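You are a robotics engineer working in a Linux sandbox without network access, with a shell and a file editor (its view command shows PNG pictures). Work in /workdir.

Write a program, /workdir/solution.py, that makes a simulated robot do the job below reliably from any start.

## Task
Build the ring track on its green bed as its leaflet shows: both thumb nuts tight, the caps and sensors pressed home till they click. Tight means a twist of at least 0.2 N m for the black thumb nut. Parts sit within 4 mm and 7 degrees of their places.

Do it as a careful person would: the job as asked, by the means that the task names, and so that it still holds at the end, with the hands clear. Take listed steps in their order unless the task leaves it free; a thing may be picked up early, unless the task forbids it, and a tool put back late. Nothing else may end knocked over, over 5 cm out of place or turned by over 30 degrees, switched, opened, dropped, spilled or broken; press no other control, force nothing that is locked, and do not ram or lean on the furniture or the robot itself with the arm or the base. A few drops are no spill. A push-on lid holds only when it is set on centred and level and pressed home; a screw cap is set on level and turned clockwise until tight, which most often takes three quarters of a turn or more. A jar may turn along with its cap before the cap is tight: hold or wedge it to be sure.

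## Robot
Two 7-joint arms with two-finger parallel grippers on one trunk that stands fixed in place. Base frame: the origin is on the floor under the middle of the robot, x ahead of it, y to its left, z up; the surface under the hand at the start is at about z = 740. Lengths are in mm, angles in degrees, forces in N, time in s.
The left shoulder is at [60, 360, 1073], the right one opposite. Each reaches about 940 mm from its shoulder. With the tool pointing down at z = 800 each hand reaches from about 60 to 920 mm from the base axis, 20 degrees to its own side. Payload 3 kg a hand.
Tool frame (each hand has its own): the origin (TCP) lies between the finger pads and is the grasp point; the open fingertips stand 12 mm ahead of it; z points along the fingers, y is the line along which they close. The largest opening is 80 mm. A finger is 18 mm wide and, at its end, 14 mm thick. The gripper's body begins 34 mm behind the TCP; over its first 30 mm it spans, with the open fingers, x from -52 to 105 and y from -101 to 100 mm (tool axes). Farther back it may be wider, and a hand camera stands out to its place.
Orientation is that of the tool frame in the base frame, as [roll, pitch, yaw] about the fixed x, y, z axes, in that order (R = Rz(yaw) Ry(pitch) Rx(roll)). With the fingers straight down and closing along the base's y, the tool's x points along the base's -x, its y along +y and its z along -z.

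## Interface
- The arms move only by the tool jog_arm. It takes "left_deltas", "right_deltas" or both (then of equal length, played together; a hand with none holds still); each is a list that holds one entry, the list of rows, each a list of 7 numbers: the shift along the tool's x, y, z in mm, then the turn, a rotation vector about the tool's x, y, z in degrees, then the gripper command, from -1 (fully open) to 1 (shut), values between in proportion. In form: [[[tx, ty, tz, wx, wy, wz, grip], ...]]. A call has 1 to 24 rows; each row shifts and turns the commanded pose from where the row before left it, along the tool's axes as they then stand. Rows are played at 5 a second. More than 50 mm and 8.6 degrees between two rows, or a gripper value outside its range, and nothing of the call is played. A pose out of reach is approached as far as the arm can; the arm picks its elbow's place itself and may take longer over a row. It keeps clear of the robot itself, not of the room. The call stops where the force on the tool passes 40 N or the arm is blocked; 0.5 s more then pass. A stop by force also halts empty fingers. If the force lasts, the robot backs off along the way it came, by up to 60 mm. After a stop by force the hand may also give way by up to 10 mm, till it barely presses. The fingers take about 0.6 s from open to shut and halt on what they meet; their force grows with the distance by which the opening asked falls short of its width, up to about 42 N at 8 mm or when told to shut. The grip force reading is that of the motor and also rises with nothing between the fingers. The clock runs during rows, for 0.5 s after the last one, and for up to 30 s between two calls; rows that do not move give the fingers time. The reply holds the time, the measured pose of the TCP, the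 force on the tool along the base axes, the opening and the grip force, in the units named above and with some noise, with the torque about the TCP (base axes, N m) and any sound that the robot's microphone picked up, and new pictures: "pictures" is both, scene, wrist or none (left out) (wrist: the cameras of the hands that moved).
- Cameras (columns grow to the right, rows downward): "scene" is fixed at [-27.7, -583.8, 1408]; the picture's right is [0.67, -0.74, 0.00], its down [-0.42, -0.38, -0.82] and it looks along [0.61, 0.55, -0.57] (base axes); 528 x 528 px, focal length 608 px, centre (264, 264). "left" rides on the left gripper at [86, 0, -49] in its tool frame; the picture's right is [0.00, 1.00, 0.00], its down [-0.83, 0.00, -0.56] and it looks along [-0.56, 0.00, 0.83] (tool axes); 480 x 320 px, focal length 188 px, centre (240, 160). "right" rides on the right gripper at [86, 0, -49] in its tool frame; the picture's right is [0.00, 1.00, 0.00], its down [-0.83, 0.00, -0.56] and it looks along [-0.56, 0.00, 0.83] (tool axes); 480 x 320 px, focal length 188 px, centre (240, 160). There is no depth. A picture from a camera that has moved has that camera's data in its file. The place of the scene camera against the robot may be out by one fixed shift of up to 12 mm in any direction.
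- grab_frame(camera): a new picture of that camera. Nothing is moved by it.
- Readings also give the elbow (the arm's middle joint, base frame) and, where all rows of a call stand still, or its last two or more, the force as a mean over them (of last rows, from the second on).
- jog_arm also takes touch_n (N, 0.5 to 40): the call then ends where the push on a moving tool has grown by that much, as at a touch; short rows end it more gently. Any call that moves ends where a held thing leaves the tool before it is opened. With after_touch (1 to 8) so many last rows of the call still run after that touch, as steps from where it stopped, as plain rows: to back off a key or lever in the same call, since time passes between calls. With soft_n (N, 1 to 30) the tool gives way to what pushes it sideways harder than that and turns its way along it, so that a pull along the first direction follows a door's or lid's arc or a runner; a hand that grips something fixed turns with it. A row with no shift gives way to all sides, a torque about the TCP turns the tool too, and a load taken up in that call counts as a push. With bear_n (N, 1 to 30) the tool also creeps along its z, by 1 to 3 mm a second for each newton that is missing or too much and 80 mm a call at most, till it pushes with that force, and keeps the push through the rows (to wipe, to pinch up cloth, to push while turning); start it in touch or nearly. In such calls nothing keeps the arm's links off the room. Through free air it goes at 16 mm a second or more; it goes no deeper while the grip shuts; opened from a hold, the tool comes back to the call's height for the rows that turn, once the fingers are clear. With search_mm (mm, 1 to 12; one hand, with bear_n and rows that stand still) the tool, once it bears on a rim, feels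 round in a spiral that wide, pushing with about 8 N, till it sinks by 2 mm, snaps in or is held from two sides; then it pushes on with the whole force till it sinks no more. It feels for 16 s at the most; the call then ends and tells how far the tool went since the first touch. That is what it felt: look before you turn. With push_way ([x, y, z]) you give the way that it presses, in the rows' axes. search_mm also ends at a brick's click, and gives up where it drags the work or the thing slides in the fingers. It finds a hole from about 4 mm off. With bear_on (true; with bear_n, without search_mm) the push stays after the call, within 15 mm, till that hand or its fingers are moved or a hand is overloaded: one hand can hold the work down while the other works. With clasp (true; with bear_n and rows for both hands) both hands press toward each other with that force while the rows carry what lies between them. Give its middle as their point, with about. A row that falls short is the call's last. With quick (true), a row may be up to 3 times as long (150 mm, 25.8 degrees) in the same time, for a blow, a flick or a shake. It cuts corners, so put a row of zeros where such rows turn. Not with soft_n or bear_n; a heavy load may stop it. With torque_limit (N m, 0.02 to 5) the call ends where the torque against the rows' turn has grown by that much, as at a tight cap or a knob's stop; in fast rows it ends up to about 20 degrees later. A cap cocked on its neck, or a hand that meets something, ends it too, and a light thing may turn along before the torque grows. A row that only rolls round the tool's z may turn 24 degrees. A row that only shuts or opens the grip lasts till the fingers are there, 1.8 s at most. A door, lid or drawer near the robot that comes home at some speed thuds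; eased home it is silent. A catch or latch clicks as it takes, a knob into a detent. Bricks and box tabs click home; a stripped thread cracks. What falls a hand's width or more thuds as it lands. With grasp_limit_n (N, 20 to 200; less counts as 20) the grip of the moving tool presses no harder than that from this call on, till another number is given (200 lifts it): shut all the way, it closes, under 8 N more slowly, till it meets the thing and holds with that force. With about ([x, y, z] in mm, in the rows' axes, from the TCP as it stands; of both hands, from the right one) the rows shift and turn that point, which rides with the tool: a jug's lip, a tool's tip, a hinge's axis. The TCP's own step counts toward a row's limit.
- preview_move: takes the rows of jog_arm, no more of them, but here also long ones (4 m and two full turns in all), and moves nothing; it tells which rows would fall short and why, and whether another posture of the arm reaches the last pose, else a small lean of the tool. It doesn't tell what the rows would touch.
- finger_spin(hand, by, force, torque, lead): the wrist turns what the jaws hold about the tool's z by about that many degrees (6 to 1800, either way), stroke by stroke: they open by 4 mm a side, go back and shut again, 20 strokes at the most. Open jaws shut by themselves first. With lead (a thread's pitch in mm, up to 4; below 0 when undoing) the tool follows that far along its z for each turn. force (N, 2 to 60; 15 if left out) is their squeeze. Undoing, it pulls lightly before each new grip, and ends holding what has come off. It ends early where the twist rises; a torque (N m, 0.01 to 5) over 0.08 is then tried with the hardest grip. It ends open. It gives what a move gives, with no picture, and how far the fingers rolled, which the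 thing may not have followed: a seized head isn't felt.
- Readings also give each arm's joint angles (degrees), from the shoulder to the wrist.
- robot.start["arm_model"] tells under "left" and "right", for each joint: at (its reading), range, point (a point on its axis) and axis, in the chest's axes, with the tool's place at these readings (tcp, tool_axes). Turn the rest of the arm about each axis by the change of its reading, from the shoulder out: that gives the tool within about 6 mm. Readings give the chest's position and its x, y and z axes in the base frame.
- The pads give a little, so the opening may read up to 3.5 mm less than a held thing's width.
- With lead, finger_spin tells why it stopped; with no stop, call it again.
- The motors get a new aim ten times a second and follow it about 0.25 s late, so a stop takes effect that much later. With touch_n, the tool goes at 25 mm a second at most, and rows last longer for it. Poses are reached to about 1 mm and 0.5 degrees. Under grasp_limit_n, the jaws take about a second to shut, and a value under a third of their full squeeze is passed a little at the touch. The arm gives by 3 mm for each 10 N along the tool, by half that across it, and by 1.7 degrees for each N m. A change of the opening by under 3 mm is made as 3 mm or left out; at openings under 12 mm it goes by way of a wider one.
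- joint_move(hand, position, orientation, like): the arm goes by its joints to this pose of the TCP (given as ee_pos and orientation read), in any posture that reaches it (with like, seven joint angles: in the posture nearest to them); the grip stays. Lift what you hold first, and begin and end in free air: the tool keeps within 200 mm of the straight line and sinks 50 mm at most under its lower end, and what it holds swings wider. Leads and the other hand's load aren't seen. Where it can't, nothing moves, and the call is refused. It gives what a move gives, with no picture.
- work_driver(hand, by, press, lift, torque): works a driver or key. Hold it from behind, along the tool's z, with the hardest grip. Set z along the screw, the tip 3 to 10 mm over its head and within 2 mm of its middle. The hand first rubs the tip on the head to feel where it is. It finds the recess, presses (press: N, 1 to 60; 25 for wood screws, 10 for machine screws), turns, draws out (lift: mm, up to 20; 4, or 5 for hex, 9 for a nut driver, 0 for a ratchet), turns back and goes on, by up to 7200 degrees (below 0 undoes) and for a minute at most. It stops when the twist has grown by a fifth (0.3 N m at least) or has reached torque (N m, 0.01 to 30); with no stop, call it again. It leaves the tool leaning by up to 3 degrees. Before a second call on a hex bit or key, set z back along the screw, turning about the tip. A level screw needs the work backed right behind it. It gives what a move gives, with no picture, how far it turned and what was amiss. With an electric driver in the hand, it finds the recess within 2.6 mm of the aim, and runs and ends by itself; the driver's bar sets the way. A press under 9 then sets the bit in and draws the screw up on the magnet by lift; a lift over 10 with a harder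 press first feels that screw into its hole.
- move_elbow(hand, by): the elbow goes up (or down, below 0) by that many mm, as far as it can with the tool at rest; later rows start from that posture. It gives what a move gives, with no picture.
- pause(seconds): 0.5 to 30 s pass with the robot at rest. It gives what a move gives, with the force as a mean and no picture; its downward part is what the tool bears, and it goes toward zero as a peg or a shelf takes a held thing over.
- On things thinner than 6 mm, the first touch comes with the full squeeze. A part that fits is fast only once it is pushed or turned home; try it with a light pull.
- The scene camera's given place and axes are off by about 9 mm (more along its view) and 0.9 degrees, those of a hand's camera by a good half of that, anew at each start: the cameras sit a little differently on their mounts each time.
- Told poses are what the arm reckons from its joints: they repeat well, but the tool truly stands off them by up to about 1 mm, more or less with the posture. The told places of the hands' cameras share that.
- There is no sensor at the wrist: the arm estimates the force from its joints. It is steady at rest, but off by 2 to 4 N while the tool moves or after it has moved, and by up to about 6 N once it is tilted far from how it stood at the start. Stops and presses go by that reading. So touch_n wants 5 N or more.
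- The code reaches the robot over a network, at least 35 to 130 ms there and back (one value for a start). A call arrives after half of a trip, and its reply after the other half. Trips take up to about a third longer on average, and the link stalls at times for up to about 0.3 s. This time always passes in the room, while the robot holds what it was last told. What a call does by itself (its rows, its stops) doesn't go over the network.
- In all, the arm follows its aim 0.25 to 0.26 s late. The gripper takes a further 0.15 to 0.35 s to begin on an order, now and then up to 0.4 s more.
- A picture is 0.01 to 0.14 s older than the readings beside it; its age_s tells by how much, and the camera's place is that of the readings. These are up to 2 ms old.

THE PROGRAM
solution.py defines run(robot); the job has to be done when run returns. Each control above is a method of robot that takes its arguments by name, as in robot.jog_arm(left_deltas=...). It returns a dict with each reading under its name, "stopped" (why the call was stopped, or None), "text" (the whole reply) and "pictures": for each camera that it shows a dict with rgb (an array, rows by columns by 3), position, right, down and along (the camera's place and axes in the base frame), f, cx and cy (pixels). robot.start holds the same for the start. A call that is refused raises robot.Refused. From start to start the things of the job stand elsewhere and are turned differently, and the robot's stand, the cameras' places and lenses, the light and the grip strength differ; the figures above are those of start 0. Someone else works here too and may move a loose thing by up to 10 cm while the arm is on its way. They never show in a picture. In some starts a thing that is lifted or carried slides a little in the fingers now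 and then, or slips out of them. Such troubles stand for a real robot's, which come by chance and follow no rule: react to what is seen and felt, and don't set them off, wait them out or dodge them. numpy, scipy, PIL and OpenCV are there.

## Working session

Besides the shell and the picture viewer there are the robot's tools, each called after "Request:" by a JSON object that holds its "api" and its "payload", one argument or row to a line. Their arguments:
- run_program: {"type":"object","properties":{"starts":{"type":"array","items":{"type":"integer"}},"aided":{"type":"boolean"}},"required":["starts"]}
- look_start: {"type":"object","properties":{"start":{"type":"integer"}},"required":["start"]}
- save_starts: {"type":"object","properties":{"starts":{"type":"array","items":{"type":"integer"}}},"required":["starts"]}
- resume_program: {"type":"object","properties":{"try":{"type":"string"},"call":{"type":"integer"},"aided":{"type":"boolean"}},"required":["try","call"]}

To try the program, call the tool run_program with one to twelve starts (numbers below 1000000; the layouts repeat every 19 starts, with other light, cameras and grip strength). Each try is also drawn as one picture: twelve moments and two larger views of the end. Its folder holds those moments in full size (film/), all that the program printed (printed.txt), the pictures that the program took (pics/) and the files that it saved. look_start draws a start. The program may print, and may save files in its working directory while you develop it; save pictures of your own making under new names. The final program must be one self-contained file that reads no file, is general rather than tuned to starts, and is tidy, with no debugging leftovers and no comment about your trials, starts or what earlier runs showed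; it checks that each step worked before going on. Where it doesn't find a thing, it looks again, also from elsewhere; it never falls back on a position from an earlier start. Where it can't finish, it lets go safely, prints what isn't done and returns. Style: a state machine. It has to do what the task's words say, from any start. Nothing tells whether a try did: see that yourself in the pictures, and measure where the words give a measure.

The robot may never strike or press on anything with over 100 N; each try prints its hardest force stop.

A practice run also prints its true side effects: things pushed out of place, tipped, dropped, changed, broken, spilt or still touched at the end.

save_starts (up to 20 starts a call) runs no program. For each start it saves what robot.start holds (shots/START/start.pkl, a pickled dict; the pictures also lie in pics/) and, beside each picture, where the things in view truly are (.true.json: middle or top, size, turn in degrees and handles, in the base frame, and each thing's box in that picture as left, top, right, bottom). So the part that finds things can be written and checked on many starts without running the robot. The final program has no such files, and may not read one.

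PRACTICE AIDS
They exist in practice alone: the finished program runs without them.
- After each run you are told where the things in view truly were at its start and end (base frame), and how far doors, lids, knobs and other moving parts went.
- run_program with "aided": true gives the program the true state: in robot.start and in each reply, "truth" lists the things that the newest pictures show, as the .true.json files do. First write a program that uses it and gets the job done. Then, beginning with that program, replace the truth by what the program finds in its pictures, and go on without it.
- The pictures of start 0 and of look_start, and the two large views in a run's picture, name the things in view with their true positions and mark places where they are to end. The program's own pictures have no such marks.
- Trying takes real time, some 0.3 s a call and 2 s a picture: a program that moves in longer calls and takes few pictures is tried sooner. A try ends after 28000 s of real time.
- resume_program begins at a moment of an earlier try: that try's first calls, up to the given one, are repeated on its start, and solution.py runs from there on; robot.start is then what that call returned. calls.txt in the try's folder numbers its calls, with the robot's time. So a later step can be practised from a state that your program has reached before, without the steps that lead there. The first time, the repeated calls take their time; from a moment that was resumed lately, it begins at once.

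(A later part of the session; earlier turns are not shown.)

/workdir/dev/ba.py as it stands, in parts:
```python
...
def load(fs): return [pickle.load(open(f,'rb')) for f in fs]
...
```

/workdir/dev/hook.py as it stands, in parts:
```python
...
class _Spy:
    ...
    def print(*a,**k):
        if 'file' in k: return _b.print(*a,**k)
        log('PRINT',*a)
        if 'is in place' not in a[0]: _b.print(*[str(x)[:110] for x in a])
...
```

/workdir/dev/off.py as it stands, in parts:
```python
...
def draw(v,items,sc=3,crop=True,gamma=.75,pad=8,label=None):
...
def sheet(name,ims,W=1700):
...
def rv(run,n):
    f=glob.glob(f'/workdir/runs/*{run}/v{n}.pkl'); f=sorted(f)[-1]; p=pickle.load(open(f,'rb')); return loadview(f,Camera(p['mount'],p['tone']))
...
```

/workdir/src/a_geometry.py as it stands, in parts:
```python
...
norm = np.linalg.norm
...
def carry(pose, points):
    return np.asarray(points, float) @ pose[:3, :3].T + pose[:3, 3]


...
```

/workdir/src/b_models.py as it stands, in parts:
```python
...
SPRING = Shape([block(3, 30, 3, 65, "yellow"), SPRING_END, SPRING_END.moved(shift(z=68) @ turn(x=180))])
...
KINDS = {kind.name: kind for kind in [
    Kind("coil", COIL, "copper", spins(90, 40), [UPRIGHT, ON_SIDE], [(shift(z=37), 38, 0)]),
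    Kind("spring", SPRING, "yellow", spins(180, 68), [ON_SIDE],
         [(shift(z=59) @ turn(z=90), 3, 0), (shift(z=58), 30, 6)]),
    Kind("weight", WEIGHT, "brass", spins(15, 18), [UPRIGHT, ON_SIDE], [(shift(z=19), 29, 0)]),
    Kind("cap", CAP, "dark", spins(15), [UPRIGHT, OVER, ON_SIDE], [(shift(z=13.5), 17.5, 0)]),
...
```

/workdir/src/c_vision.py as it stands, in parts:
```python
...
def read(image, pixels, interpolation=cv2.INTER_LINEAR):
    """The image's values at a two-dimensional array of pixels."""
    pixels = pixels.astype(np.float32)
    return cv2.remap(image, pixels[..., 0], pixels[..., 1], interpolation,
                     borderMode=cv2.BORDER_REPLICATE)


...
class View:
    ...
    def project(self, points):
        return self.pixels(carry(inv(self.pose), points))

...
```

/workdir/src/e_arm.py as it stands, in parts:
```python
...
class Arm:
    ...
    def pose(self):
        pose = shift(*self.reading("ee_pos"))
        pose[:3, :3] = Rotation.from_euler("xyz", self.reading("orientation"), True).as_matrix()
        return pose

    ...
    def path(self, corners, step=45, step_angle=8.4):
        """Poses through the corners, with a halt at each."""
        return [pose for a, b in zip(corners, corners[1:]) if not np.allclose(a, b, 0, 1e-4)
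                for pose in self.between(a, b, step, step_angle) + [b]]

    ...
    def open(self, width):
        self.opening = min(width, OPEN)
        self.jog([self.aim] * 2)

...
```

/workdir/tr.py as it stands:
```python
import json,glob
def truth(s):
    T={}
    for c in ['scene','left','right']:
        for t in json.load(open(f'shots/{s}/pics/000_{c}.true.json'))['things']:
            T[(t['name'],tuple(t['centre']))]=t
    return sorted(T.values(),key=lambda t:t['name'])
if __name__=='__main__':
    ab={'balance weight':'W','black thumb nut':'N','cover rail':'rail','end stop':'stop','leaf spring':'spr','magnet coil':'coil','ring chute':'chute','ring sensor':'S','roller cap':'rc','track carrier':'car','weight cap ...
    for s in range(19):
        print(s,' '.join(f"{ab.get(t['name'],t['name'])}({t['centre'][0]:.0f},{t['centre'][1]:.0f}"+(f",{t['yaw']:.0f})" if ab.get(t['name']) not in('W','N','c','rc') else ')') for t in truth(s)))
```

```bash
cd /workdir && cat src/e_arm.py src/f_plan.py src/g_steps.py src/h_world.py
```

```text
# ----------------------------------------------------------------------------------------------
# The arms
# ----------------------------------------------------------------------------------------------

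DOWN = turn(y=180)
OPEN = 80.0


class Blocked(Exception):
    """A move through what was thought to be free air was stopped."""


def lean_of(pose):
    """The rotation vector by which a tool leans away from pointing straight down."""
    return unit(np.cross(-UP, pose[:3, 2])) * angle_between(-UP, pose[:3, 2])


class Arm:
    """One arm. aim is its commanded pose, and bed the bed's pose as this arm reckons it."""

    def __init__(self, robot, side):
        self.robot, self.side, self.reply = robot, side, robot.start
        model, picture = robot.start["arm_model"][side], robot.start["pictures"][side]
        self.shoulder = np.add(robot.start["chest position"], model["point"][0])
        self.outward = np.sign(self.shoulder[1])
        self.mid_roll = self.outward * np.mean(model["range"][6])
        self.free_roll = np.ptp(model["range"][6]) / 2
        camera = shift(*picture["position"])
        camera[:3, :3] = Rotation.from_matrix(
            np.transpose([picture["right"], picture["down"], picture["along"]])).as_matrix()
        self.camera = Camera(inv(self.pose) @ camera)
        self.aim, self.opening = self.pose, OPEN
        self.bed = None
        self.parked = self.clicked = False
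        self.out_of_reach = []

    def reading(self, name):
        return self.reply[f"{self.side}_{name}"]

    @property
    def pose(self):
        pose = shift(*self.reading("ee_pos"))
        pose[:3, :3] = Rotation.from_euler("xyz", self.reading("orientation"), True).as_matrix()
        return pose

    @property
    def width(self):
        return self.reading("grip_width")

    @property
    def holding(self):
        return self.opening == 0 and self.width > 1.5

    def wrist(self, pose):
        """Where the wrist is from the shoulder."""
        return carry(pose, (0, 0, -207)) - self.shoulder

    def roll(self, pose):
        """About how far the last joint stands from the middle of its range."""
        yaw = heading(-(turn(*-lean_of(pose)) @ pose)[:3, 0])
        return wrap(yaw - heading(self.wrist(pose)) - self.mid_roll)

    def strain(self, pose):
        """How awkward a pose is for this arm; infinite where it is out of reach."""
        wrist, roll = self.wrist(pose), abs(self.roll(pose))
        along = wrist @ pose[:3, 2]
        stretch = math.hypot(along, norm(wrist - along * pose[:3, 2]) - 88)
        if not 225 < stretch < 700 or roll > self.free_roll - 10:
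            return math.inf
        if any(np.less(gap(pose, other), (40, 25)).all() for other in self.out_of_reach):
            return math.inf
        return (roll / 130) ** 4 + (max(stretch - 620, 280 - stretch, 0) / 40) ** 2

    def between(self, a, b, step, step_angle):
        """Poses from a to b that roll the way the last joint allows."""
        start, end = ([*pose[:3, 3], *lean_of(pose),
                       self.roll(pose) + self.mid_roll + heading(self.wrist(pose))]
                      for pose in (a, b))
        change = np.subtract(end, start)
        count = max(norm(change[:3]) / step, (norm(change[3:6]) + abs(change[6])) / step_angle, 1)
        return [nudge(values[:6]) @ turn(z=values[6]) @ DOWN
                for values in np.linspace(start, end, math.ceil(count) + 1)[1:]]

    def path(self, corners, step=45, step_angle=8.4):
        """Poses through the corners, with a halt at each."""
        return [pose for a, b in zip(corners, corners[1:]) if not np.allclose(a, b, 0, 1e-4)
                for pose in self.between(a, b, step, step_angle) + [b]]

    def rows(self, poses):
        steps = [inv(a) @ b for a, b in zip([self.aim] + poses, poses)]
        return [np.round([*step[:3, 3], *turn_of(step), 1 - 2 * self.opening / OPEN], 4).tolist()
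                for step in steps]

    def jog(self, poses, pictures="none", **options):
        """Play one row for each pose. Returns why that was stopped, or None."""
        self.reply = self.robot.jog_arm(pictures=pictures, **options,
                                        **{f"{self.side}_deltas": [self.rows(poses)]})
        self.clicked |= bool(re.search("heard:.*(snap|click)", self.reply["text"]))
        miss = inv(poses[-1]) @ self.pose
        short = re.search(r"out of reach.*row (\d+)", self.reply["text"])
        if self.reply["stopped"] or "bear_n" in options:
            self.aim = self.pose
        elif np.less(gap(poses[-1], self.pose), (6, 3)).all():
            self.aim = poses[-1] @ nudge(0.2 * np.r_[miss[:3, 3], turn_of(miss)])
        elif short:
            self.aim = poses[int(short[1]) - 1]
            return "a pose is out of reach"
        else:
            self.aim = self.pose
        return self.reply["stopped"]

    def feel(self, corners, step=45, **options):
        """Go through the corners till something stops the hand, and tell what."""
        poses, self.parked = self.path([self.aim] + corners, step), False
        for first in range(0, len(poses), 24):
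            stop = self.jog(poses[first:first + 24], **options)
            if stop:
                return stop
        return None

    def move(self, *corners, step=45):
        stop = self.feel(list(corners), step)
        if stop:
            if "reach" in stop:
                self.out_of_reach.append(corners[-1])
                self.feel([self.pose])
            raise Blocked(f"the {self.side} arm was stopped: {stop}")

    def reaches(self, corners):
        poses = self.path([self.aim] + corners, 2000, 90)
        rows = [row for row in self.rows(poses) if any(row[:6])]
        text = self.robot.preview_move(**{f"{self.side}_deltas": [rows[:24]]})["text"]
        return "fall short" not in text

    def open(self, width):
        self.opening = min(width, OPEN)
        self.jog([self.aim] * 2)

    def look(self):
        self.jog([self.aim], pictures="wrist")
        return View(self.reply["pictures"][self.side], self.camera, self.pose, self.width)

    def bear(self, force, way, rows=6, **options):
        """Creep that way (base axes) till the hand pushes with the force."""
        return self.jog([self.aim] * rows, bear_n=force, **options,
                        push_way=(self.aim[:3, :3].T @ way).tolist())

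    def spin(self, **options):
        self.reply = self.robot.finger_spin(hand=self.side, **options)
        self.aim, self.opening = self.pose, self.width
        return self.reply["text"]


# ----------------------------------------------------------------------------------------------
# Grips and ways that keep clear of everything
# ----------------------------------------------------------------------------------------------

HAND_BODY = [Solid(block(66, 210, -105, 0).low, block(42, 204, -36, -35).high, None),
             block(66, 200, -152, -105), rod(94, -300, -110), box(-53, 0, -16, 16, -78, -43),
             block(28, 32, -13, 13).moved(shift(88, 0, -62) @ turn(y=-34)),
             block(60, 32, -6, 6).moved(shift(55, 0, -80) @ turn(y=-25))]
TIP_GAP = 1.5


@functools.lru_cache
def hand_solids(opening):
    return finger_solids(opening) + HAND_BODY


class Obstacles:
    def __init__(self, things, table):
        self.bodies, self.table = bodies_of(things), table
        corners = [carry(pose, solid.corners) for solid, pose in self.bodies]
        self.low = np.array([points.min(0) for points in corners])
        self.high = np.array([points.max(0) for points in corners])

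    def clearance(self, solids, pose, enough=10.0):
        """How far the solids with that pose are from the nearest thing, up to enough."""
        least, back = enough, inv(pose)
        for solid in solids:
            corners = carry(pose, solid.corners)
            if solid in HAND_BODY:
                least = min(least, corners[:, 2].min() - self.table)
            near = (self.low < corners.max(0) + least) & (self.high > corners.min(0) - least)
            for other, place in itertools.compress(self.bodies, near.all(1)):
                between = back @ place
                least = min(least, solid.distance(carry(between, other.points)).min(),
                            other.distance(carry(inv(between), solid.points)).min())
                if least < 0:
                    return least
        return least

    def crowding(self, tool, opening, way=UP):
        """The cost of the hand's nearness to things as it comes down that way to the pose."""
        least = 10.0
        for height in (0, 12, 30, 55, 85):
            least = self.clearance(hand_solids(opening), shift(*height * way) @ tool, least)
            if least < 1:
                return math.inf
        return 12 / least - 1.2

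    def route(self, arm, start, goal, solids):
        """Corners of a low, clear way for a hand made of these solids, or None."""
        middle = (start[:3, 3] + goal[:3, 3]) / 2
        front = carry(arm.bed, (np.clip(carry(inv(arm.bed), middle)[0], -170, 400), -130, 0))
        best = (0.0, None)
        for height in self.table + np.array([40, 55, 70, 90, 110, 130, 150, 170, 190, 215, 240]):
            first, last = (shift(z=max(height - pose[2, 3], 0)) @ pose for pose in (start, goal))
            wanted = max(min(self.clearance(solids, pose, 13) for pose in (first, last)) - 1, 4)
            ways = [[shift(*(point - pose[:3, 3])[:2], max(first[2, 3], last[2, 3]) - pose[2, 3]) @ pose]
                    for point in (middle, front) for pose in (first, last)]
            for via in [[]] + ways:
                least = wanted
                for pose in arm.path([first, *via, last], 20, 10):
                    least = self.clearance(solids, pose, least)
                    if least <= best[0]:
                        break
                if least >= wanted or least > best[0]:
                    best = (least, [first, *via, last, goal])
                if least >= wanted:
                    return best[1]
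        return best[1]


@dataclass
class Plan:
    """A way to take a thing and put it somewhere.

    twin says how the thing's frame is taken, grip is the tool's pose in that frame, and goal is
    where that frame goes in the bed's, from the side that way points to."""
    cost: float
    arm: Arm
    thing: Thing
    twin: np.ndarray
    grip: np.ndarray
    width: float
    opening: float
    goal: np.ndarray
    way: np.ndarray

    @property
    def pick(self):
        return self.thing.pose @ self.twin @ self.grip

    def place(self, height=0.0):
        return self.arm.bed @ shift(*height * self.way) @ self.goal @ self.grip

    @property
    def loaded_hand(self):
        load = [solid.moved(inv(self.grip)) for solid in self.thing.kind.shape.bodies]
        return hand_solids(round(self.width)) + load


def grips_of(thing):
    """The grips on a thing as it lies: cost, width, pose on the thing, and the twins it suits."""
    groups, floor = {}, thing.corners[:, 2].min()
    own = Obstacles([Thing(thing.kind, UPRIGHT)], -math.inf)
    for twin, (index, (pinch, width, cost)) in itertools.product(thing.kind.twins,
                                                                 enumerate(thing.kind.pinches)):
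        frame = thing.pose @ twin @ pinch
        if abs(frame[2, 1]) > (0.14 if len(thing.kind.twins) > 8 else 0.5):
            continue
        upward = round(math.degrees(math.atan2(frame[2, 0], frame[2, 2])) / 5) * 5
        for lean, flip in itertools.product((0, 10, -10, 20, -20, 30, -30, 38, -38, 45, -45), (0, 180)):
            key = (index, upward % 360, lean, flip)
            if key not in groups:
                tool = frame @ turn(y=upward + lean) @ DOWN @ turn(z=flip)
                tips = min(carry(tool, solid.corners)[:, 2].min() for solid in finger_solids(width))
                grip = inv(thing.pose @ twin) @ shift(z=max(floor + TIP_GAP - tips, 0)) @ tool
                fits = own.clearance(HAND_BODY, grip) > 0
                groups[key] = (cost + abs(lean) / 10 if fits else math.inf, width, grip, [])
            groups[key][3].append(twin)
    return sorted(groups.values(), key=lambda group: group[0])


def cheapest(options, extra, limit):
    """Of (cost, option) pairs, the cheapest once a slow extra cost is added; None over the limit."""
    best = None
    for cost, option in sorted(options, key=lambda pair: pair[0]):
        if cost >= limit:
            break
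        cost += extra(option)
        if cost < limit:
            best, limit = (cost, option), cost
    return best


def best_goal(arm, grip, width, goals, way, obstacles, limit=40.0):
    """The cheapest of the goals (poses in the bed's frame) for that grip, after its cost; or None."""
    tools = arm.bed @ np.array(goals) @ grip
    leans = np.degrees(np.arccos(np.clip(-tools[:, 2, 2], -1, 1)))
    costs = (leans / 28) ** 2 + (tools[:, 0, 0] + 1) / 2
    return cheapest([(costs[i] + arm.strain(tools[i]), goals[i])
                     for i in np.flatnonzero((leans < 63) & (costs < limit))],
                    lambda goal: obstacles.crowding(arm.bed @ goal @ grip, round(width + 8),
                                                    arm.bed[:3, :3] @ way), limit)


def best_pick(arm, thing, grip, width, twins, obstacles, limit=40.0):
    """The cheapest twin and opening to take a thing with that grip, after the cost; or None."""
    options = []
    for twin in twins:
        tool = thing.pose @ twin @ grip
        cost = arm.strain(tool) + (tool[0, 0] + 1) / 4
        options += [(cost, (twin, round(width + 14))), (cost + 2, (twin, round(width + 7)))]
    return cheapest(options, lambda pick: obstacles.crowding(thing.pose @ pick[0] @ grip, pick[1]), limit)


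def can_take(thing, arms, obstacles, limit):
    return any(best_pick(arm, thing, grip, width, twins, obstacles, limit - cost)
               for cost, width, grip, twins in grips_of(thing) for arm in arms)


def best_plan(thing, goals, way, arms, obstacles, limit=40.0):
    """The cheapest plan to bring a thing to one of the goals, or None."""
    best = None
    for (cost, width, grip, twins), arm in itertools.product(grips_of(thing), arms):
        cost += 0.5 * arm.parked
        place = cost < limit and best_goal(arm, grip, width, goals, way, obstacles, limit - cost)
        pick = place and best_pick(arm, thing, grip, width, twins, obstacles, limit - cost - place[0])
        if pick:
            (twin, opening), limit = pick[1], cost + place[0] + pick[0]
            best = Plan(limit, arm, thing, twin, grip, width, opening, place[1], way)
    return best


# ----------------------------------------------------------------------------------------------
# The leaflet's steps
# ----------------------------------------------------------------------------------------------

@dataclass(eq=False)
class Step:
    """A part's place on the bed, what it sits on, and how far and from which way it goes on."""
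    name: str
    place: np.ndarray
    base: str
    travel: float
    way: np.ndarray
    done: bool = False

    @property
    def kind(self):
        return KINDS[self.name.split()[-1]]

    @property
    def goals(self):
        return [self.place @ twin for twin in self.kind.twins]


def leaflet_steps():
    return [Step("coil", shift(0, 0, 19.5), "bed", 59, UP),
            Step("left spring", shift(-59.8, 0, 23.4) @ turn(y=SLANT), "bed", 24, SLANT_UP),
            Step("right spring", shift(46.2, 0, 23.4) @ turn(y=SLANT), "bed", 24, SLANT_UP),
            Step("left weight", shift(-94, 0, 19.5), "bed", 27, UP),
            Step("right weight", shift(94, 0, 19.5), "bed", 27, UP),
            Step("left cap", shift(-94, 0, 39), "bed", 8, UP),
            Step("right cap", shift(94, 0, 39), "bed", 8, UP),
            Step("carrier", shift(7.5, 0, 75.4), "bed", 16, SLANT_UP),
            Step("chute", shift(10, 0, 102.8), "carrier", 28, UP),
            Step("rail", shift(0.5, 0, 112.6), "chute", 18, UP),
            Step("left nut", shift(-28, 10, 121.6), "rail", 9, UP),
            Step("right nut", shift(44, 10, 121.6), "rail", 9, UP),
            Step("stop", shift(107.8, 0, 112.8), "chute", 12, UP),
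            Step("left sensor", shift(-77.7, -8, 113.8), "rail", 8, UP),
            Step("right sensor", shift(79.3, -8, 113.8), "rail", 8, UP)]


# ----------------------------------------------------------------------------------------------
# What is known of the bench
# ----------------------------------------------------------------------------------------------

class World:
    """The things that stand fast, the loose parts, and the clutter that belongs to no step."""

    def __init__(self, bed):
        self.bed, self.table = bed, bed[2, 3]
        self.fast = [Thing(KINDS["bed"], bed), Thing(KINDS["surrounds"], bed)]
        self.loose, self.clutter = [], []

    def things(self, *without):
        return [thing for thing in self.fast + self.loose if thing not in without]

    def named(self, name):
        return next((thing for thing in self.fast if thing.kind.name == name), None)

    def stock(self, kind):
        return [thing for thing in self.loose if thing.kind is kind]

    def obstacles(self, *without, more=()):
        return Obstacles(self.things(*without) + self.clutter + list(more), self.table)

    def grid(self, height=0.0):
        return Grid(self.bed @ shift(z=height), BENCH_LOW, BENCH_HIGH, 3)

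    def find_fixtures(self, views):
        """Find the leaflet and the rack; tell whether both are there."""
        finder, rack = Finder(views, self.fast), KINDS["rack"]
        racks = [finder.settle(rack, spot, rack.ways_up) for spot in finder.spots(rack, self.grid())]
        leaflet = find_leaflet(views, self.bed)
        if leaflet is None or not racks or racks[0][0] < 0.3:
            return False
        self.fast += [Thing(KINDS["leaflet"], leaflet), Thing(rack, racks[0][1])]
        return True

    def forget_moved(self, views):
        """Drop the loose things whose places these pictures show empty, and return them."""
        moved = [thing for thing in self.loose if Finder(views, self.things(thing)).misses(thing)]
        self.loose = [thing for thing in self.loose if thing not in moved]
        return moved

    def find_springs(self, views, count):
        spring = KINDS["spring"]
        for slot in RACK_SLOTS:
            finder = Finder(views, self.things())
            sure, pose = finder.follow(spring, self.named("rack").pose @ slot, IN_SLOT, 4)
            if sure > 0.35 and len(self.stock(spring)) < count and all(
                    gap(pose, other.pose)[0] > 15 for other in self.stock(spring)):
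                self.loose.append(Thing(spring, pose))

    def find_parts(self, views, needed, tumbled):
        """Look for parts till there are as many of each kind as needed says."""
        self.find_springs(views, needed["spring"])
        for names in (("carrier", "chute", "rail", "coil", "spring"),
                      ("weight", "cap", "nut", "stop", "sensor")):
            kinds = [KINDS[name] for name in names if len(self.stock(KINDS[name])) < needed[name]]
            if any(kind.paint == "dark" for kind in kinds):
                kinds.append(KINDS["roller"])
            for thing in Finder(views, self.things()).find(kinds, self.grid(), tumbled):
                if len(self.stock(thing.kind)) < needed[thing.kind.name]:
                    self.loose.append(thing)

    def find_clutter(self, views):
        """Take whatever else covers the table in these pictures for something to keep clear of."""
        grid = self.grid()
        points = grid.points(0)
        looks = sum(read((view.open & ~view.cover(bodies_of(self.things()), 4)).astype(np.float32),
                         view.project(points)) * (norm(points - view.pose[:3, 3], axis=-1) < 340)
                    for view in views)
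        covered = ndimage.binary_opening((looks > 1.5) & ~grid.bare(views, ("table", "tape")),
                                         np.ones((3, 3)))
        seen = points[looks > 1.5]
        self.clutter = [thing for thing in self.clutter
                        if not (norm(seen[:, :2] - thing.middle[:2], axis=1) < 30).any()]
        labels, count = ndimage.label(covered)
        for index in range(1, count + 1):
            (x, y), size, yaw = cv2.minAreaRect(points[labels == index][:, :2].astype(np.float32))
            shape = Shape([block(size[0] + 8, size[1] + 8, 0, 22)])
            self.clutter.append(Thing(fixture("clutter", shape), shift(x, y, self.table) @ turn(z=yaw)))

    def free_spots(self, thing):
        """Places before the bed, in its frame, with room to lay a thing down; the best first."""
        room = 30 if thing.kind.long else thing.kind.shape.radius
        others = [solid.moved(inv(self.bed) @ pose)
                  for solid, pose in bodies_of(self.things(thing) + self.clutter)]
        points = Grid(np.eye(4), (-250, -180), (340, 20), 10).points(10).reshape(-1, 3)
        free = np.min([solid.distance(points) for solid in others], 0) - room
        here = carry(inv(self.bed), thing.middle)
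        worth = np.minimum(free, 70) - 0.05 * norm(points - here, axis=1) - 0.03 * np.abs(points[:, 0])
        worth -= 0.5 * np.maximum(400 - carry(self.bed, points)[:, 0], 0)
        spots = []
        for index in np.argsort(-worth):
            if free[index] > 10 and all(norm(points[index] - other) > 70 for other in spots):
                spots.append(points[index])
        return [shift(x, y) for x, y, _ in spots[:8]]

    def rests(self, thing, spot, way_up, tilt=0.0):
        """The poses, in the bed's frame, in which a thing fits on that spot."""
        obstacles, kind = self.obstacles(thing), thing.kind
        poses = [kind.lying(spot @ turn(z=yaw), turn(y=tilt) @ way_up) for yaw in range(0, 360, 30)]
        return [pose for pose in poses
                if (carry(pose, kind.shape.corners)[:, :2] > BENCH_LOW).all()
                and obstacles.clearance(kind.shape.bodies, self.bed @ pose) >= 10]
```

```bash
cd /workdir && cat dev/hook.py dev/off.py build.py lg; ls runs; ls runs/015_start100 | head -60
```

```text
# ---- dev hook
import pickle as _pk, time as _time, os as _os
np.set_printoptions(suppress=True,linewidth=200,precision=1)
_LOG=open('log.txt','w'); _N=[0]; _CALLS=[0]
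def log(*a): print(*a,file=_LOG,flush=True)
def six(T): return np.r_[T[:3,3],turn_of(T)]
def _extra(r): return [l.replace('the force on the tool changed by as much as was asked','TOUCH').split('; the commanded pose')[0] for l in r['text'].split('\n') if l and not l.startswith(('left_','right_','chest','t:','left joints','right joints','picture','pics/')) and '.png' not in l]
class _Spy:
    def __init__(s,r): s._r=r
    def __getattr__(s,n):
        f=getattr(s._r,n)
        if n in('start','Refused'): return f
        def g(**k):
            _CALLS[0]+=1; r=f(**k); side=k.get('hand') or ('left' if 'left_deltas' in k else 'right')
            if side+'_ee_pos' in r:
                log(f"   #{_CALLS[0]} {n[:3]} {side[0]} t{r['t']:.0f}",np.array(r[side+'_ee_pos']),'F',np.array(r[side+'_ft_force']),'w',r[side+'_grip_width'],*[f'{a}={b}' for a,b in k.items() if a not in(side+'_deltas','pictures','push_way','hand')],*_extra(r))
            elif 'fall short' in r['text']: log(f'   #{_CALLS[0]}',n,r['text'][:200])
            return r
        return g
_look=Arm.look
def _look2(self):
    v=_look(self); _N[0]+=1; v.name=str(_N[0]); log('   view',v.name)
    _pk.dump(dict(self.reply['pictures'][self.side],tp=v.tool[:3,3],tR=v.tool[:3,:3],w=v.width,side=self.side,mount=self.camera.mount,tone=self.camera.table_tone,truth=self.reply.get('truth')),open(f'v{_N[0]}.pkl','wb'))
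    return v
Arm.look=_look2
_run=run
def run(robot):
    for c in('left','right'):
        if c not in robot.start['pictures']: robot.start['pictures'][c]=robot.grab_frame(camera=c)['pictures'][c]
    try: _run(_Spy(robot))
    except BaseException:
        import traceback; log(traceback.format_exc()); raise
if 'Builder' in globals():
    import builtins as _b
    def print(*a,**k):
        if 'file' in k: return _b.print(*a,**k)
        log('PRINT',*a)
        if 'is in place' not in a[0]: _b.print(*[str(x)[:110] for x in a])
    def _wrap(cls,name,after):
        f=getattr(cls,name)
        def g(self,*a,**k):
            t=_time.process_time(); r=f(self,*a,**k); after(self,r,_time.process_time()-t,*a); return r
        setattr(cls,name,g)
    _REC=[]
    def _rec(views,kind,pose):
        _REC.extend((v.name,kind.name,pose) for v in views); _pk.dump(_REC,open('rec.pkl','wb'))
    def _dump(b):
        w=b.world; L=lambda ts:[(t.kind.name,t.pose) for t in ts]
        _pk.dump(dict(bed=w.bed,beds=[a.bed for a in b.arms],cams=[(a.camera.mount,a.camera.table_tone) for a in b.arms],aims=[a.aim for a in b.arms],parked=[a.parked for a in b.arms],arm=b.arms.index(b.arm),fast=L(w.fast),loose=L(w.loose),clutter=[(np.ptp(t.kind.shape.corners,axis=0),t.pose) for t in w.clutter],done=[s.done for s in b.steps],lost=b.lost_at),open(f'state{_CALLS[0]}.pkl','wb'))
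    def _state(n):
        f=getattr(Builder,n)
        def g(self):
            log('STATE',n,self.step and self.step.name,'call',_CALLS[0])
            if n in('choose','search'): _dump(self)
            t=_time.process_time(); r=f(self); t=_time.process_time()-t
            w=self.world; uv=lambda t:carry(inv(w.bed),t.middle).round()
            if n=='choose' and self.step: p=self.plan; log('plan',p.thing.kind.name,uv(p.thing),'final' if self.final_move else f'ASIDE to {p.goal[:2,3]}',p.arm.side,f'cost {p.cost:.1f} leans {norm(lean_of(p.pick)):.0f} {norm(lean_of(p.place())):.0f}',p.grip[:3,3],'' if r is State.APPROACH else 'UNREACHABLE',f'{t:.0f}s')
            if n in('survey','search'): log('found',*[f'{t.kind.name}{uv(t)}' for t in w.loose[-(15 if n=='survey' else 1):]],'missing',self.missing,'clutter',*[uv(t)[:2] for t in w.clutter if uv(t)[0]<390],f'{t:.0f}s')
            return r
        setattr(Builder,n,g)
    for _s in State:
        if _s.value: _state(_s.value)
    _wrap(Finder,'in_hand',lambda s,r,t,k,h:(log(f'inhand {r[0]:.2f}',six(r[1]@inv(h)),f'{t:.1f}s'),_rec(s.views,k,s.views[0].tool@r[1])))
    _wrap(Finder,'follow',lambda s,r,t,k,p,*a:(log(f'follow {k.name} {r[0]:.2f}',six(inv(p)@r[1])),_rec(s.views[-1:],k,r[1])))
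    _wrap(Finder,'refine',lambda s,r,t,v,k,p,sp=None,*a:sp not in(None,ON_LEVEL,IN_SLOT) and (log(f'{"base" if sp==IN_PLACE else "refine"} {k.name} {r[0]:.2f}',six(inv(p)@r[1])),_rec(v[:1],k,r[1])))
    def _aim(s,r,t,v): log('seat',r[:3,3],'shift',r[:3,3]-s.plan.place()[:3,3])
    _wrap(Builder,'aim_at_base',_aim)
import os; os.environ['OMP_NUM_THREADS']='1'; os.environ['OPENBLAS_NUM_THREADS']='1'
import glob,pickle,sys,time,json
for f in sorted(glob.glob('/workdir/src/[a-y]_*.py')): exec(compile(open(f).read(),f,'exec'))
sys.path.insert(0,'/workdir'); os.chdir('/workdir')
from tr import truth
np.set_printoptions(suppress=True,linewidth=170,precision=2)
MOUNT=np.eye(4); MOUNT[:3,:3]=Rotation.from_euler('xyz',[-34.2,0,90],degrees=True).as_matrix(); MOUNT[:3,3]=[86,0,-49]
def loadview(f,cam):
    p=pickle.load(open(f,'rb')); T=np.eye(4); T[:3,:3]=p['tR']; T[:3,3]=p['tp']; v=View(p,cam,T,p['w']); v.name=f.split('/')[-1][:-4]; v.truth=p.get('truth'); return v
def true_bed(s):
    sp=max([t for t in truth(s%19) if t['name']=='leaf spring'],key=lambda t:t['centre'][0]); return shift(sp['centre'][0]+22,sp['centre'][1]+180,740)@turn(z=-90)
def draw(v,items,sc=3,crop=True,gamma=.75,pad=8,label=None):
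    im=(255*(v.rgb[:,:,::-1]/255.)**gamma).astype(np.uint8); im=cv2.resize(im,None,fx=sc,fy=sc,interpolation=cv2.INTER_CUBIC); U=[np.zeros((0,2))]
    for shape,T in items:
        i,u,n,w=v.edge_points(shape,inv(v.pose)@T); U.append(u)
        for q in (u+.5)*sc-.5: cv2.circle(im,tuple((q*16).astype(int)),8,(255,0,255),-1,cv2.LINE_AA,4)
    U=np.vstack(U)
    if crop and len(U):
        a=(np.maximum(U.min(0)-pad,0)*sc).astype(int); b=((U.max(0)+pad)*sc).astype(int); im=im[a[1]:b[1],a[0]:b[0]]
    im=np.ascontiguousarray(im[::-1,::-1]); cv2.putText(im,v.name if label is None else label,(3,12),0,.45,(0,0,255),1)
    return im
def sheet(name,ims,W=1700):
    rows=[];cur=[]
    for im in ims:
        if cur and sum(c.shape[1] for c in cur)+im.shape[1]>W: rows.append(cur);cur=[]
        cur.append(im[:,:W])
    rows.append(cur); out=[]
    W=max(sum(c.shape[1] for c in r) for r in rows)
    for r in rows:
        h=max(c.shape[0] for c in r); r=np.hstack([cv2.copyMakeBorder(c,0,h-c.shape[0],0,0,0) for c in r]); out.append(cv2.copyMakeBorder(r,0,0,0,W-r.shape[1],0))
    cv2.imwrite(f'/workdir/v/{name}.png',np.vstack(out))
NAMES={'balance weight':'WEIGHT','black thumb nut':'NUT','cover rail':'RAIL','end stop':'STOP','magnet coil':'COIL','ring chute':'CHUTE','track carrier':'CARRIER','weight cap':'CAP','leaf spring':'SPRING','ring sensor':'SENSOR'}
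def load006(s,pats=('s?_*','k?0')):
    cal=pickle.load(open('/workdir/dev/cal006.pkl','rb')); cams={k:Camera(cal[s,k][0],cal[s,k][2]) for k in 'lr'}
    fs=[f for p in pats for f in glob.glob(f'/workdir/runs/006_start{s}/{p}.pkl')]
    V=[loadview(f,cams[f.split('/')[-1][1]]) for f in sorted(fs)]
    return V,cal[s,'r'][1]
def rv(run,n):
    f=glob.glob(f'/workdir/runs/*{run}/v{n}.pkl'); f=sorted(f)[-1]; p=pickle.load(open(f,'rb')); return loadview(f,Camera(p['mount'],p['tone']))
def six(T): return np.r_[T[:3,3],turn_of(T)]
import sys,glob
# usage: build.py [extra files...]   (final: no arguments)
pat='src/[a-y]_*.py' if any('exp' in a for a in sys.argv[1:]) else 'src/*.py'
s=''.join(open(f).read() for f in sorted(glob.glob(pat))+sys.argv[1:]).rstrip()+'\n'
compile(s,'solution.py','exec'); open('solution.py','w').write(s); print(len(s.split('\n')),'lines')
#!/bin/bash
# usage: lg start [from-pattern] : brief log of the latest run of a start
d=$(ls -d /workdir/runs/*$1 | tail -1); echo $d
sed -n "/${2:-STEP}/,\$p" $d/log.txt | grep -v -E '^   (view|#.* w [0-9.]+$|#.*touch_n=10$)' | cut -c1-420
002_start1
003_start6
004_start4
005_start23
006_start100
006_start101
006_start102
006_start103
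006_start104
006_start95
006_start96
006_start97
006_start98
006_start99
007_start97
008_start97
009_start97
010_start97
011_start97
012_start97
013_start97
014_start97
015_start100
015_start97
calls.txt
film
film.png
log.txt
pics
printed.txt
rec.pkl
solution.py
state50.pkl
state66.pkl
state89.pkl
v1.pkl
v10.pkl
v11.pkl
v12.pkl
v13.pkl
v14.pkl
v15.pkl
v16.pkl
v17.pkl
v18.pkl
v19.pkl
v2.pkl
v20.pkl
v21.pkl
v22.pkl
v23.pkl
v24.pkl
v25.pkl
v26.pkl
v27.pkl
v28.pkl
v29.pkl
v3.pkl
v30.pkl
v31.pkl
v32.pkl
v33.pkl
v34.pkl
v35.pkl
v36.pkl
v37.pkl
v38.pkl
v39.pkl
v4.pkl
v40.pkl
v41.pkl
v42.pkl
v43.pkl
v44.pkl
v45.pkl
v46.pkl
v47.pkl
v48.pkl
v49.pkl
v5.pkl
v50.pkl
v6.pkl
v7.pkl
v8.pkl
```

```bash
cd /workdir && grep -n -A60 "STATE approach left spring" runs/015_start100/log.txt | cut -c1-200 | head -70; cat > dev/rec.py <<'EOF'
import sys
exec(open('/workdir/dev/off.py').read())
run=sys.argv[1]; a,b=int(sys.argv[2]),int(sys.argv[3]); sc=float(sys.argv[4]) if len(sys.argv)>4 else 3
d=sorted(glob.glob(f'runs/*{run}'))[-1]; R=pickle.load(open(d+'/rec.pkl','rb')); ims=[]
for n in range(a,b+1):
    it={k:(KINDS[k].shape,T) for m,k,T in R if m==str(n)}
    try: v=rv(d.split('/')[-1],n)
    except IndexError: break
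    ims.append(draw(v,list(it.values()),sc,crop=bool(it) and len(sys.argv)<6,pad=12))
sheet('rec',ims)
EOF
python dev/rec.py 015_start100 37 42 2.5
```

```text
155:STATE approach left spring call 91
156-   #92 jog l t191 [570.7 -37.5 880.2] F [-1.1 -0.8  0. ] w 17.1
157-   #93 jog l t192 [570.8 -37.7 880.4] F [-1.3 -1.   0. ] w 17.1
158-   #94 jog l t193 [570.7 -37.7 880.4] F [-1.1 -1.  -0.1] w 17.1
159-   view 35
160-follow spring 0.56 [ 0.2  1.3 -0.   0.2  0.2 -0.3]
161-   #95 jog l t194 [571.9 -38.3 835.6] F [-1.4 -0.1 -1.2] w 17.1
162-   #96 jog l t195 [571.9 -38.2 835.7] F [-1.5  0.  -1.2] w 17.1
163-   view 36
164-follow spring 0.68 [-0.6 -0.2  0.   0.   1.6  0.7]
165-STATE grasp left spring call 96
166-   #97 jog l t198 [572.1 -39.4 805.2] F [-1.  -0.8 -0.5] w 17.1 touch_n=10
167-   #98 jog l t199 [572.1 -39.5 805.2] F [-0.9 -1.3 -0.5] w 3.2
168-   #99 jog l t201 [572.4 -39.7 840.2] F [-1.6 -0.2 -1.7] w 3.2
169-STATE carry left spring call 99
170-   #100 jog l t201 [572.4 -39.7 840.1] F [-1.7  0.  -1.7] w 3.2
171-   view 37
172-inhand 0.62 [ 0.6  0.2  0.  -0.1  1.7 -0. ] 0.2s
173-   #101 jog l t204 [594.8 180.2 864.4] F [-1.1 -0.3 -1.7] w 3.2
174-STATE insert left spring call 101
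175-   #102 jog l t205 [595.  180.1 864.5] F [-1.1 -0.5 -1.9] w 3.2
176-   view 38
177-inhand 0.66 [ 0.2 -0.   0.1 -0.   0.3  0.1] 0.2s
178-   #103 jog l t206 [594.1 182.7 852.3] F [-1.2 -0.6 -2.2] w 3.2
179-   #104 jog l t207 [594.1 182.6 852.3] F [-1.1 -0.4 -2. ] w 3.2
180-   view 39
181-inhand 0.68 [-0.  -0.   0.  -0.2 -0.   0.1] 0.2s
182-base bed 0.65 [ 0.2  0.   0.  -0.  -0.  -0. ]
183-seat [594.1 188.7 821.6] shift [ 0.1 -0.2  0. ]
184-   #105 jog l t210 [594.3 184.1 843.4] F [-0.8  0.7 -0.3] w 3.2 touch_n=6 stopped in row 9 (left hand): TOUCH
185-   #106 jog l t213 [593.1 185.6 835.9] F [-3.   1.4  2.2] w 3.2 bear_n=8
186-   #107 jog l t232 [592.8 188.4 822.1] F [8.9 6.1 7.2] w 3.2 bear_n=10 search_mm=3 the left tool went since the first touch: [-0.6, -0.2, -0.2]
187-   #108 jog l t232 [592.7 188.2 822.1] F [8.5 5.9 7.7] w 3.2
188-   view 40
189-inhand 0.50 [  3.9   0.7   2.9  -0.9 -24.3   0.1] 0.2s
190-   #109 jog l t234 [588.6 177.  860.1] F [ 0.5 -0.6 -1.3] w 3.2
191-STATE carry left spring call 109
192-   #110 jog l t235 [588.6 177.1 860.1] F [ 0.2 -0.6 -1.3] w 3.2
193-   view 41
194-inhand 0.60 [ 0.1 -0.5 10.   0.5  7.3  0.1] 0.2s
195-   #111 jog l t237 [601.2 178.2 874.4] F [-1.3  0.  -1.8] w 3.2
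196-STATE insert left spring call 111
197-   #112 jog l t238 [601.2 178.2 874.6] F [-1.3  0.  -1.7] w 3.2
198-   view 42
199-inhand 0.64 [-0.1 -0.  -0.1  0.2  0.4  0. ] 0.1s
200-   #113 jog l t239 [601.  181.  862.8] F [-1.  -0.1 -1.6] w 3.2
201-   #114 jog l t240 [601.1 180.9 863. ] F [-0.9  0.  -1.7] w 3.2
202-   view 43
203-inhand 0.64 [-0.1  0.  -0.1  0.   0.2 -0. ] 0.1s
204-base bed 0.62 [ 0.2  0.4  0.   0.  -0.   0. ]
205-seat [601.7 186.5 832.1] shift [ 0.4 -0.2  0. ]
206-   #115 jog l t244 [602.1 184.6 841.5] F [-0.4  0.1 -0.6] w 3.2 touch_n=6 stopped in row 15 (left hand): TOUCH
207-   #116 jog l t246 [602.5 184.5 841.3] F [-1.6 -0.3  7.9] w 3.2 bear_n=8
208-   #117 jog l t250 [603.5 187.  836.2] F [-0.2  0.4  0.6] w 3.2 bear_n=10 search_mm=3 the left tool went since the first touch: [1.1, 2.3, -4.9] stopped in row 6 (left hand): it sank and bears aga
209-   #118 jog l t251 [603.5 187.1 836.2] F [-0.2  0.4 -1.1] w 3.2
210-   view 44
211-inhand 0.59 [-0.3  0.1 -0.1 -0.2 -0.4 -0.1] 0.1s
212-   #119 jog l t253 [604.1 178.9 875.3] F [-0.1  0.  -2.4] w 3.2
213-STATE carry left spring call 119
214-   #120 jog l t254 [604.1 179.  875.2] F [ 0.   0.1 -2.2] w 3.2
215-   view 45
```

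View /workdir/v/rec.png

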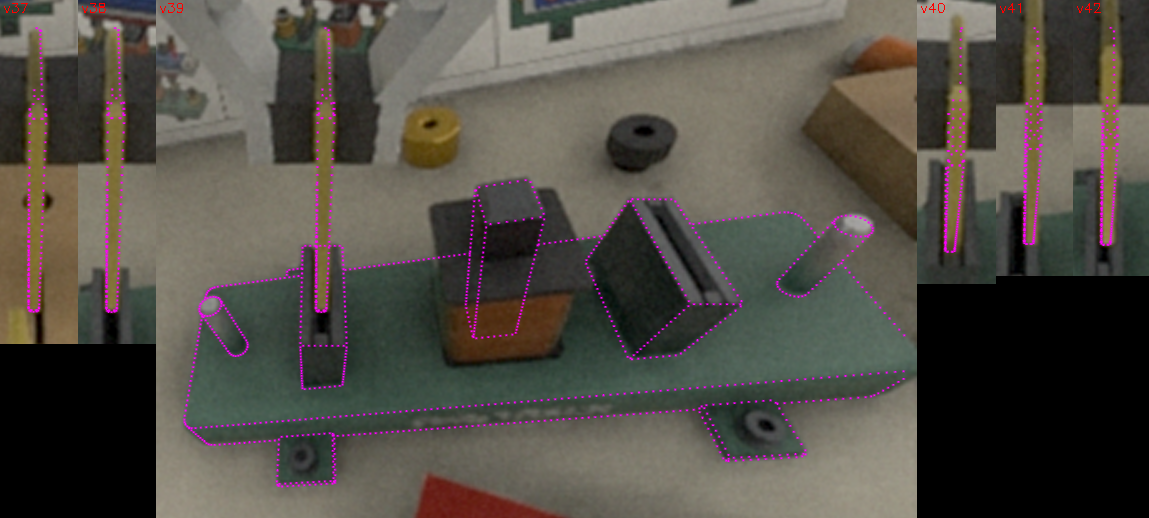

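```bash
cd /workdir && cat > dev/t3.py <<'EOF'
exec(open('/workdir/dev/off.py').read())
for run,rng in (('015_start100',range(35,50)),('015_start97',range(25,50))):
  R=pickle.load(open(f'runs/{run}/rec.pkl','rb'))
  for n in rng:
    v=rv(run,n); it=[T for m,k,T in R if m==str(n) and k=='spring']
    if not it: continue
    mid=carry(it[-1],SPRING.middle)
    t=min([t for t in v.truth if t['name']=='leaf spring'],key=lambda t:norm(np.array(t['centre'])-mid),default=None)
    print(n,mid,'axis',it[-1][:3,2],'tcp',v.tool[:3,3],t and {k:t[k] for k in t if k not in('name','box','boxes')})
EOF
python dev/t3.py; grep -A3 "STATE carry.*spring" runs/015_start97/log.txt | grep inhand
```

```text
35 [572.42 -37.74 780.29] axis [-0.   -0.03  1.  ] tcp [570.7 -37.7 880.4] {'centre': [572.0, -40.0, 780.0], 'size': [3.0, 30.0, 68.0], 'yaw': -90.0, 'tilt': 3, 'foot_top_z': [746.0, 814.0]}
36 [572.26 -38.12 780.3 ] axis [-0.   -0.06  1.  ] tcp [571.9 -38.2 835.7] {'centre': [572.0, -40.0, 780.0], 'size': [3.0, 30.0, 68.0], 'yaw': -90.0, 'tilt': 3, 'foot_top_z': [746.0, 814.0]}
37 [571.19 -37.98 815.15] axis [ 0.02 -0.06  1.  ] tcp [572.4 -39.7 840.1] {'centre': [572.0, -39.0, 815.0], 'size': [3.0, 30.0, 68.0], 'yaw': -89.0, 'tilt': 3, 'foot_top_z': [781.0, 849.0]}
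38 [593.99 185.59 840.03] axis [ 0.01 -0.21  0.98] tcp [595.  180.1 864.5] {'centre': [596.0, 184.0, 840.0], 'size': [3.0, 30.0, 68.0], 'yaw': -90.0, 'tilt': 12, 'foot_top_z': [806.0, 874.0]}
39 [593.32 188.09 827.79] axis [ 0.   -0.21  0.98] tcp [594.1 182.6 852.3] {'centre': [595.0, 187.0, 827.0], 'size': [3.0, 30.0, 68.0], 'yaw': -90.0, 'tilt': 12, 'foot_top_z': [793.0, 861.0]}
40 [598.9  194.6  796.68] axis [-0.43 -0.19  0.88] tcp [592.7 188.2 822.1] {'centre': [593.0, 193.0, 798.0], 'size': [3.0, 30.0, 68.0], 'yaw': -90.0, 'tilt': 12, 'foot_top_z': [764.0, 831.0]}
41 [591.41 184.92 824.14] axis [-0.3  -0.2   0.93] tcp [588.6 177.1 860.1] {'centre': [591.0, 181.0, 835.0], 'size': [3.0, 30.0, 68.0], 'yaw': -90.0, 'tilt': 12, 'foot_top_z': [801.0, 870.0]}
42 [592.86 185.53 839.45] axis [ 0.01 -0.2   0.98] tcp [601.2 178.2 874.6] {'centre': [596.0, 182.0, 850.0], 'size': [3.0, 30.0, 68.0], 'yaw': -89.0, 'tilt': 17, 'foot_top_z': [814.0, 887.0]}
43 [592.89 188.28 827.9 ] axis [ 0.01 -0.2   0.98] tcp [601.1 180.9 863. ] {'centre': [596.0, 185.0, 839.0], 'size': [3.0, 30.0, 68.0], 'yaw': -90.0, 'tilt': 17, 'foot_top_z': [803.0, 875.0]}
44 [597.41 194.45 800.8 ] axis [-0.05 -0.2   0.98] tcp [603.5 187.1 836.2] {'centre': [599.0, 191.0, 812.0], 'size': [3.0, 30.0, 68.0], 'yaw': -89.0, 'tilt': 15, 'foot_top_z': [776.0, 848.0]}
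45 [597.33 186.07 839.8 ] axis [-0.03 -0.19  0.98] tcp [604.1 179.  875.2] {'centre': [600.0, 183.0, 851.0], 'size': [3.0, 30.0, 68.0], 'yaw': -89.0, 'tilt': 15, 'foot_top_z': [815.0, 887.0]}
46 [593.36 184.87 839.97] axis [ 0.01 -0.2   0.98] tcp [601.3 177.5 875. ] {'centre': [596.0, 181.0, 851.0], 'size': [3.0, 30.0, 68.0], 'yaw': -89.0, 'tilt': 17, 'foot_top_z': [815.0, 887.0]}
47 [593.36 187.97 826.85] axis [ 0.01 -0.21  0.98] tcp [601.3 180.3 861.8] {'centre': [596.0, 184.0, 838.0], 'size': [3.0, 30.0, 68.0], 'yaw': -89.0, 'tilt': 17, 'foot_top_z': [802.0, 874.0]}
48 [597.79 194.01 801.13] axis [-0.03 -0.21  0.98] tcp [604.  186.2 836.2] {'centre': [599.0, 190.0, 812.0], 'size': [3.0, 30.0, 68.0], 'yaw': -90.0, 'tilt': 16, 'foot_top_z': [776.0, 848.0]}
49 [597.88 185.4  840.  ] axis [-0.01 -0.2   0.98] tcp [604.9 178.1 875.1] {'centre': [600.0, 182.0, 851.0], 'size': [3.0, 30.0, 68.0], 'yaw': -89.0, 'tilt': 16, 'foot_top_z': [815.0, 887.0]}
31 [470.74 -39.76 780.58] axis [-0.   -0.05  1.  ] tcp [472.2 -41.2 880.7] {'centre': [472.0, -40.0, 780.0], 'size': [3.0, 30.0, 68.0], 'yaw': -90.0, 'tilt': 3, 'foot_top_z': [746.0, 814.0]}
32 [470.57 -39.77 780.59] axis [-0.   -0.05  1.  ] tcp [470.4 -41.2 835.2] {'centre': [472.0, -40.0, 780.0], 'size': [3.0, 30.0, 68.0], 'yaw': -90.0, 'tilt': 3, 'foot_top_z': [746.0, 814.0]}
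33 [469.4  -40.45 815.07] axis [ 0.01 -0.05  1.  ] tcp [470.3 -41.5 840.2] {'centre': [472.0, -40.0, 815.0], 'size': [3.0, 30.0, 68.0], 'yaw': -91.0, 'tilt': 3, 'foot_top_z': [781.0, 849.0]}
34 [492.81 183.97 840.47] axis [ 0.   -0.21  0.98] tcp [493.6 179.  865. ] {'centre': [496.0, 184.0, 840.0], 'size': [3.0, 30.0, 68.0], 'yaw': -90.0, 'tilt': 12, 'foot_top_z': [806.0, 874.0]}
35 [492.43 186.13 827.21] axis [ 0.   -0.21  0.98] tcp [493.3 181.2 851.7] {'centre': [495.0, 186.0, 827.0], 'size': [3.0, 30.0, 68.0], 'yaw': -90.0, 'tilt': 12, 'foot_top_z': [793.0, 860.0]}
36 [491.07 192.81 797.93] axis [ 0.02 -0.2   0.98] tcp [492.9 188.  822.5] {'centre': [494.0, 193.0, 797.0], 'size': [3.0, 30.0, 68.0], 'yaw': -90.0, 'tilt': 12, 'foot_top_z': [764.0, 831.0]}
37 [492.9  192.62 798.1 ] axis [ 0.   -0.21  0.98] tcp [492.9 180.  861.3] {'centre': [494.0, 193.0, 797.0], 'size': [3.0, 30.0, 68.0], 'yaw': -90.0, 'tilt': 12, 'foot_top_z': [764.0, 831.0]}
39 [422.96 -36.83 780.65] axis [0.   0.05 1.  ] tcp [423.3 -35.8 880.6] {'centre': [424.0, -36.0, 780.0], 'size': [3.0, 30.0, 68.0], 'yaw': -90.0, 'tilt': 3, 'foot_top_z': [746.0, 814.0]}
40 [422.2  -36.86 780.65] axis [-0.    0.05  1.  ] tcp [422.5 -35.7 835.4] {'centre': [424.0, -36.0, 780.0], 'size': [3.0, 30.0, 68.0], 'yaw': -90.0, 'tilt': 3, 'foot_top_z': [746.0, 814.0]}
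41 [420.94 -37.49 815.73] axis [0.01 0.05 1.  ] tcp [422.  -36.1 840.8] {'centre': [423.0, -37.0, 815.0], 'size': [3.0, 30.0, 68.0], 'yaw': -90.0, 'tilt': 3, 'foot_top_z': [781.0, 849.0]}
42 [493.42  77.77 839.81] axis [ 0.   -0.21  0.98] tcp [494.4  72.8 864.4] {'centre': [496.0, 78.0, 839.0], 'size': [3.0, 30.0, 68.0], 'yaw': -90.0, 'tilt': 12, 'foot_top_z': [805.0, 873.0]}
43 [493.12  80.62 827.29] axis [ 0.   -0.21  0.98] tcp [494.2  75.7 851.7] {'centre': [496.0, 81.0, 826.0], 'size': [3.0, 30.0, 68.0], 'yaw': -90.0, 'tilt': 12, 'foot_top_z': [793.0, 860.0]}
44 [491.08  86.88 798.13] axis [-0.   -0.2   0.98] tcp [492.4  82.1 822.6] {'centre': [494.0, 87.0, 797.0], 'size': [3.0, 30.0, 68.0], 'yaw': -90.0, 'tilt': 12, 'foot_top_z': [764.0, 831.0]}
45 [493.17  86.54 797.6 ] axis [ 0.   -0.21  0.98] tcp [492.6  73.4 861.6] {'centre': [494.0, 87.0, 797.0], 'size': [3.0, 30.0, 68.0], 'yaw': -90.0, 'tilt': 12, 'foot_top_z': [764.0, 831.0]}
inhand 0.69 [ 0.6 -0.1  0.2 -0.   0.5 -0. ] 0.2s
inhand 0.72 [ 0.7 -0.1  0.1 -0.   0.8 -0.1] 0.2s
```

```bash
cd /workdir && cat > dev/t3.py <<'EOF'
exec(open('/workdir/dev/off.py').read())
run='015_start97'
st=pickle.load(open(sorted(glob.glob(f'runs/{run}/state*.pkl'),key=os.path.getmtime)[-1],'rb'))
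S=[T for k,T in st['fast'] if k=='spring']
c=[]
for n in range(46,85):
    v=rv(run,n)
    for T in S:
        top=carry(T,(0,0,66)); e=v.pose[:3,3]-top; px=v.project(top)
        if (px>20).all() and (px<v.size-20).all(): c.append((abs(e@T[:3,0])/(e@e),n,T))
c.sort(key=lambda x:-x[0]); ims=[]
for s,n,T in c[:5]:
    v=rv(run,n); ims.append(draw(v,[(SPRING,T)],4))
sheet('a',ims)
EOF
python dev/t3.py
```

```text
(no output)
```

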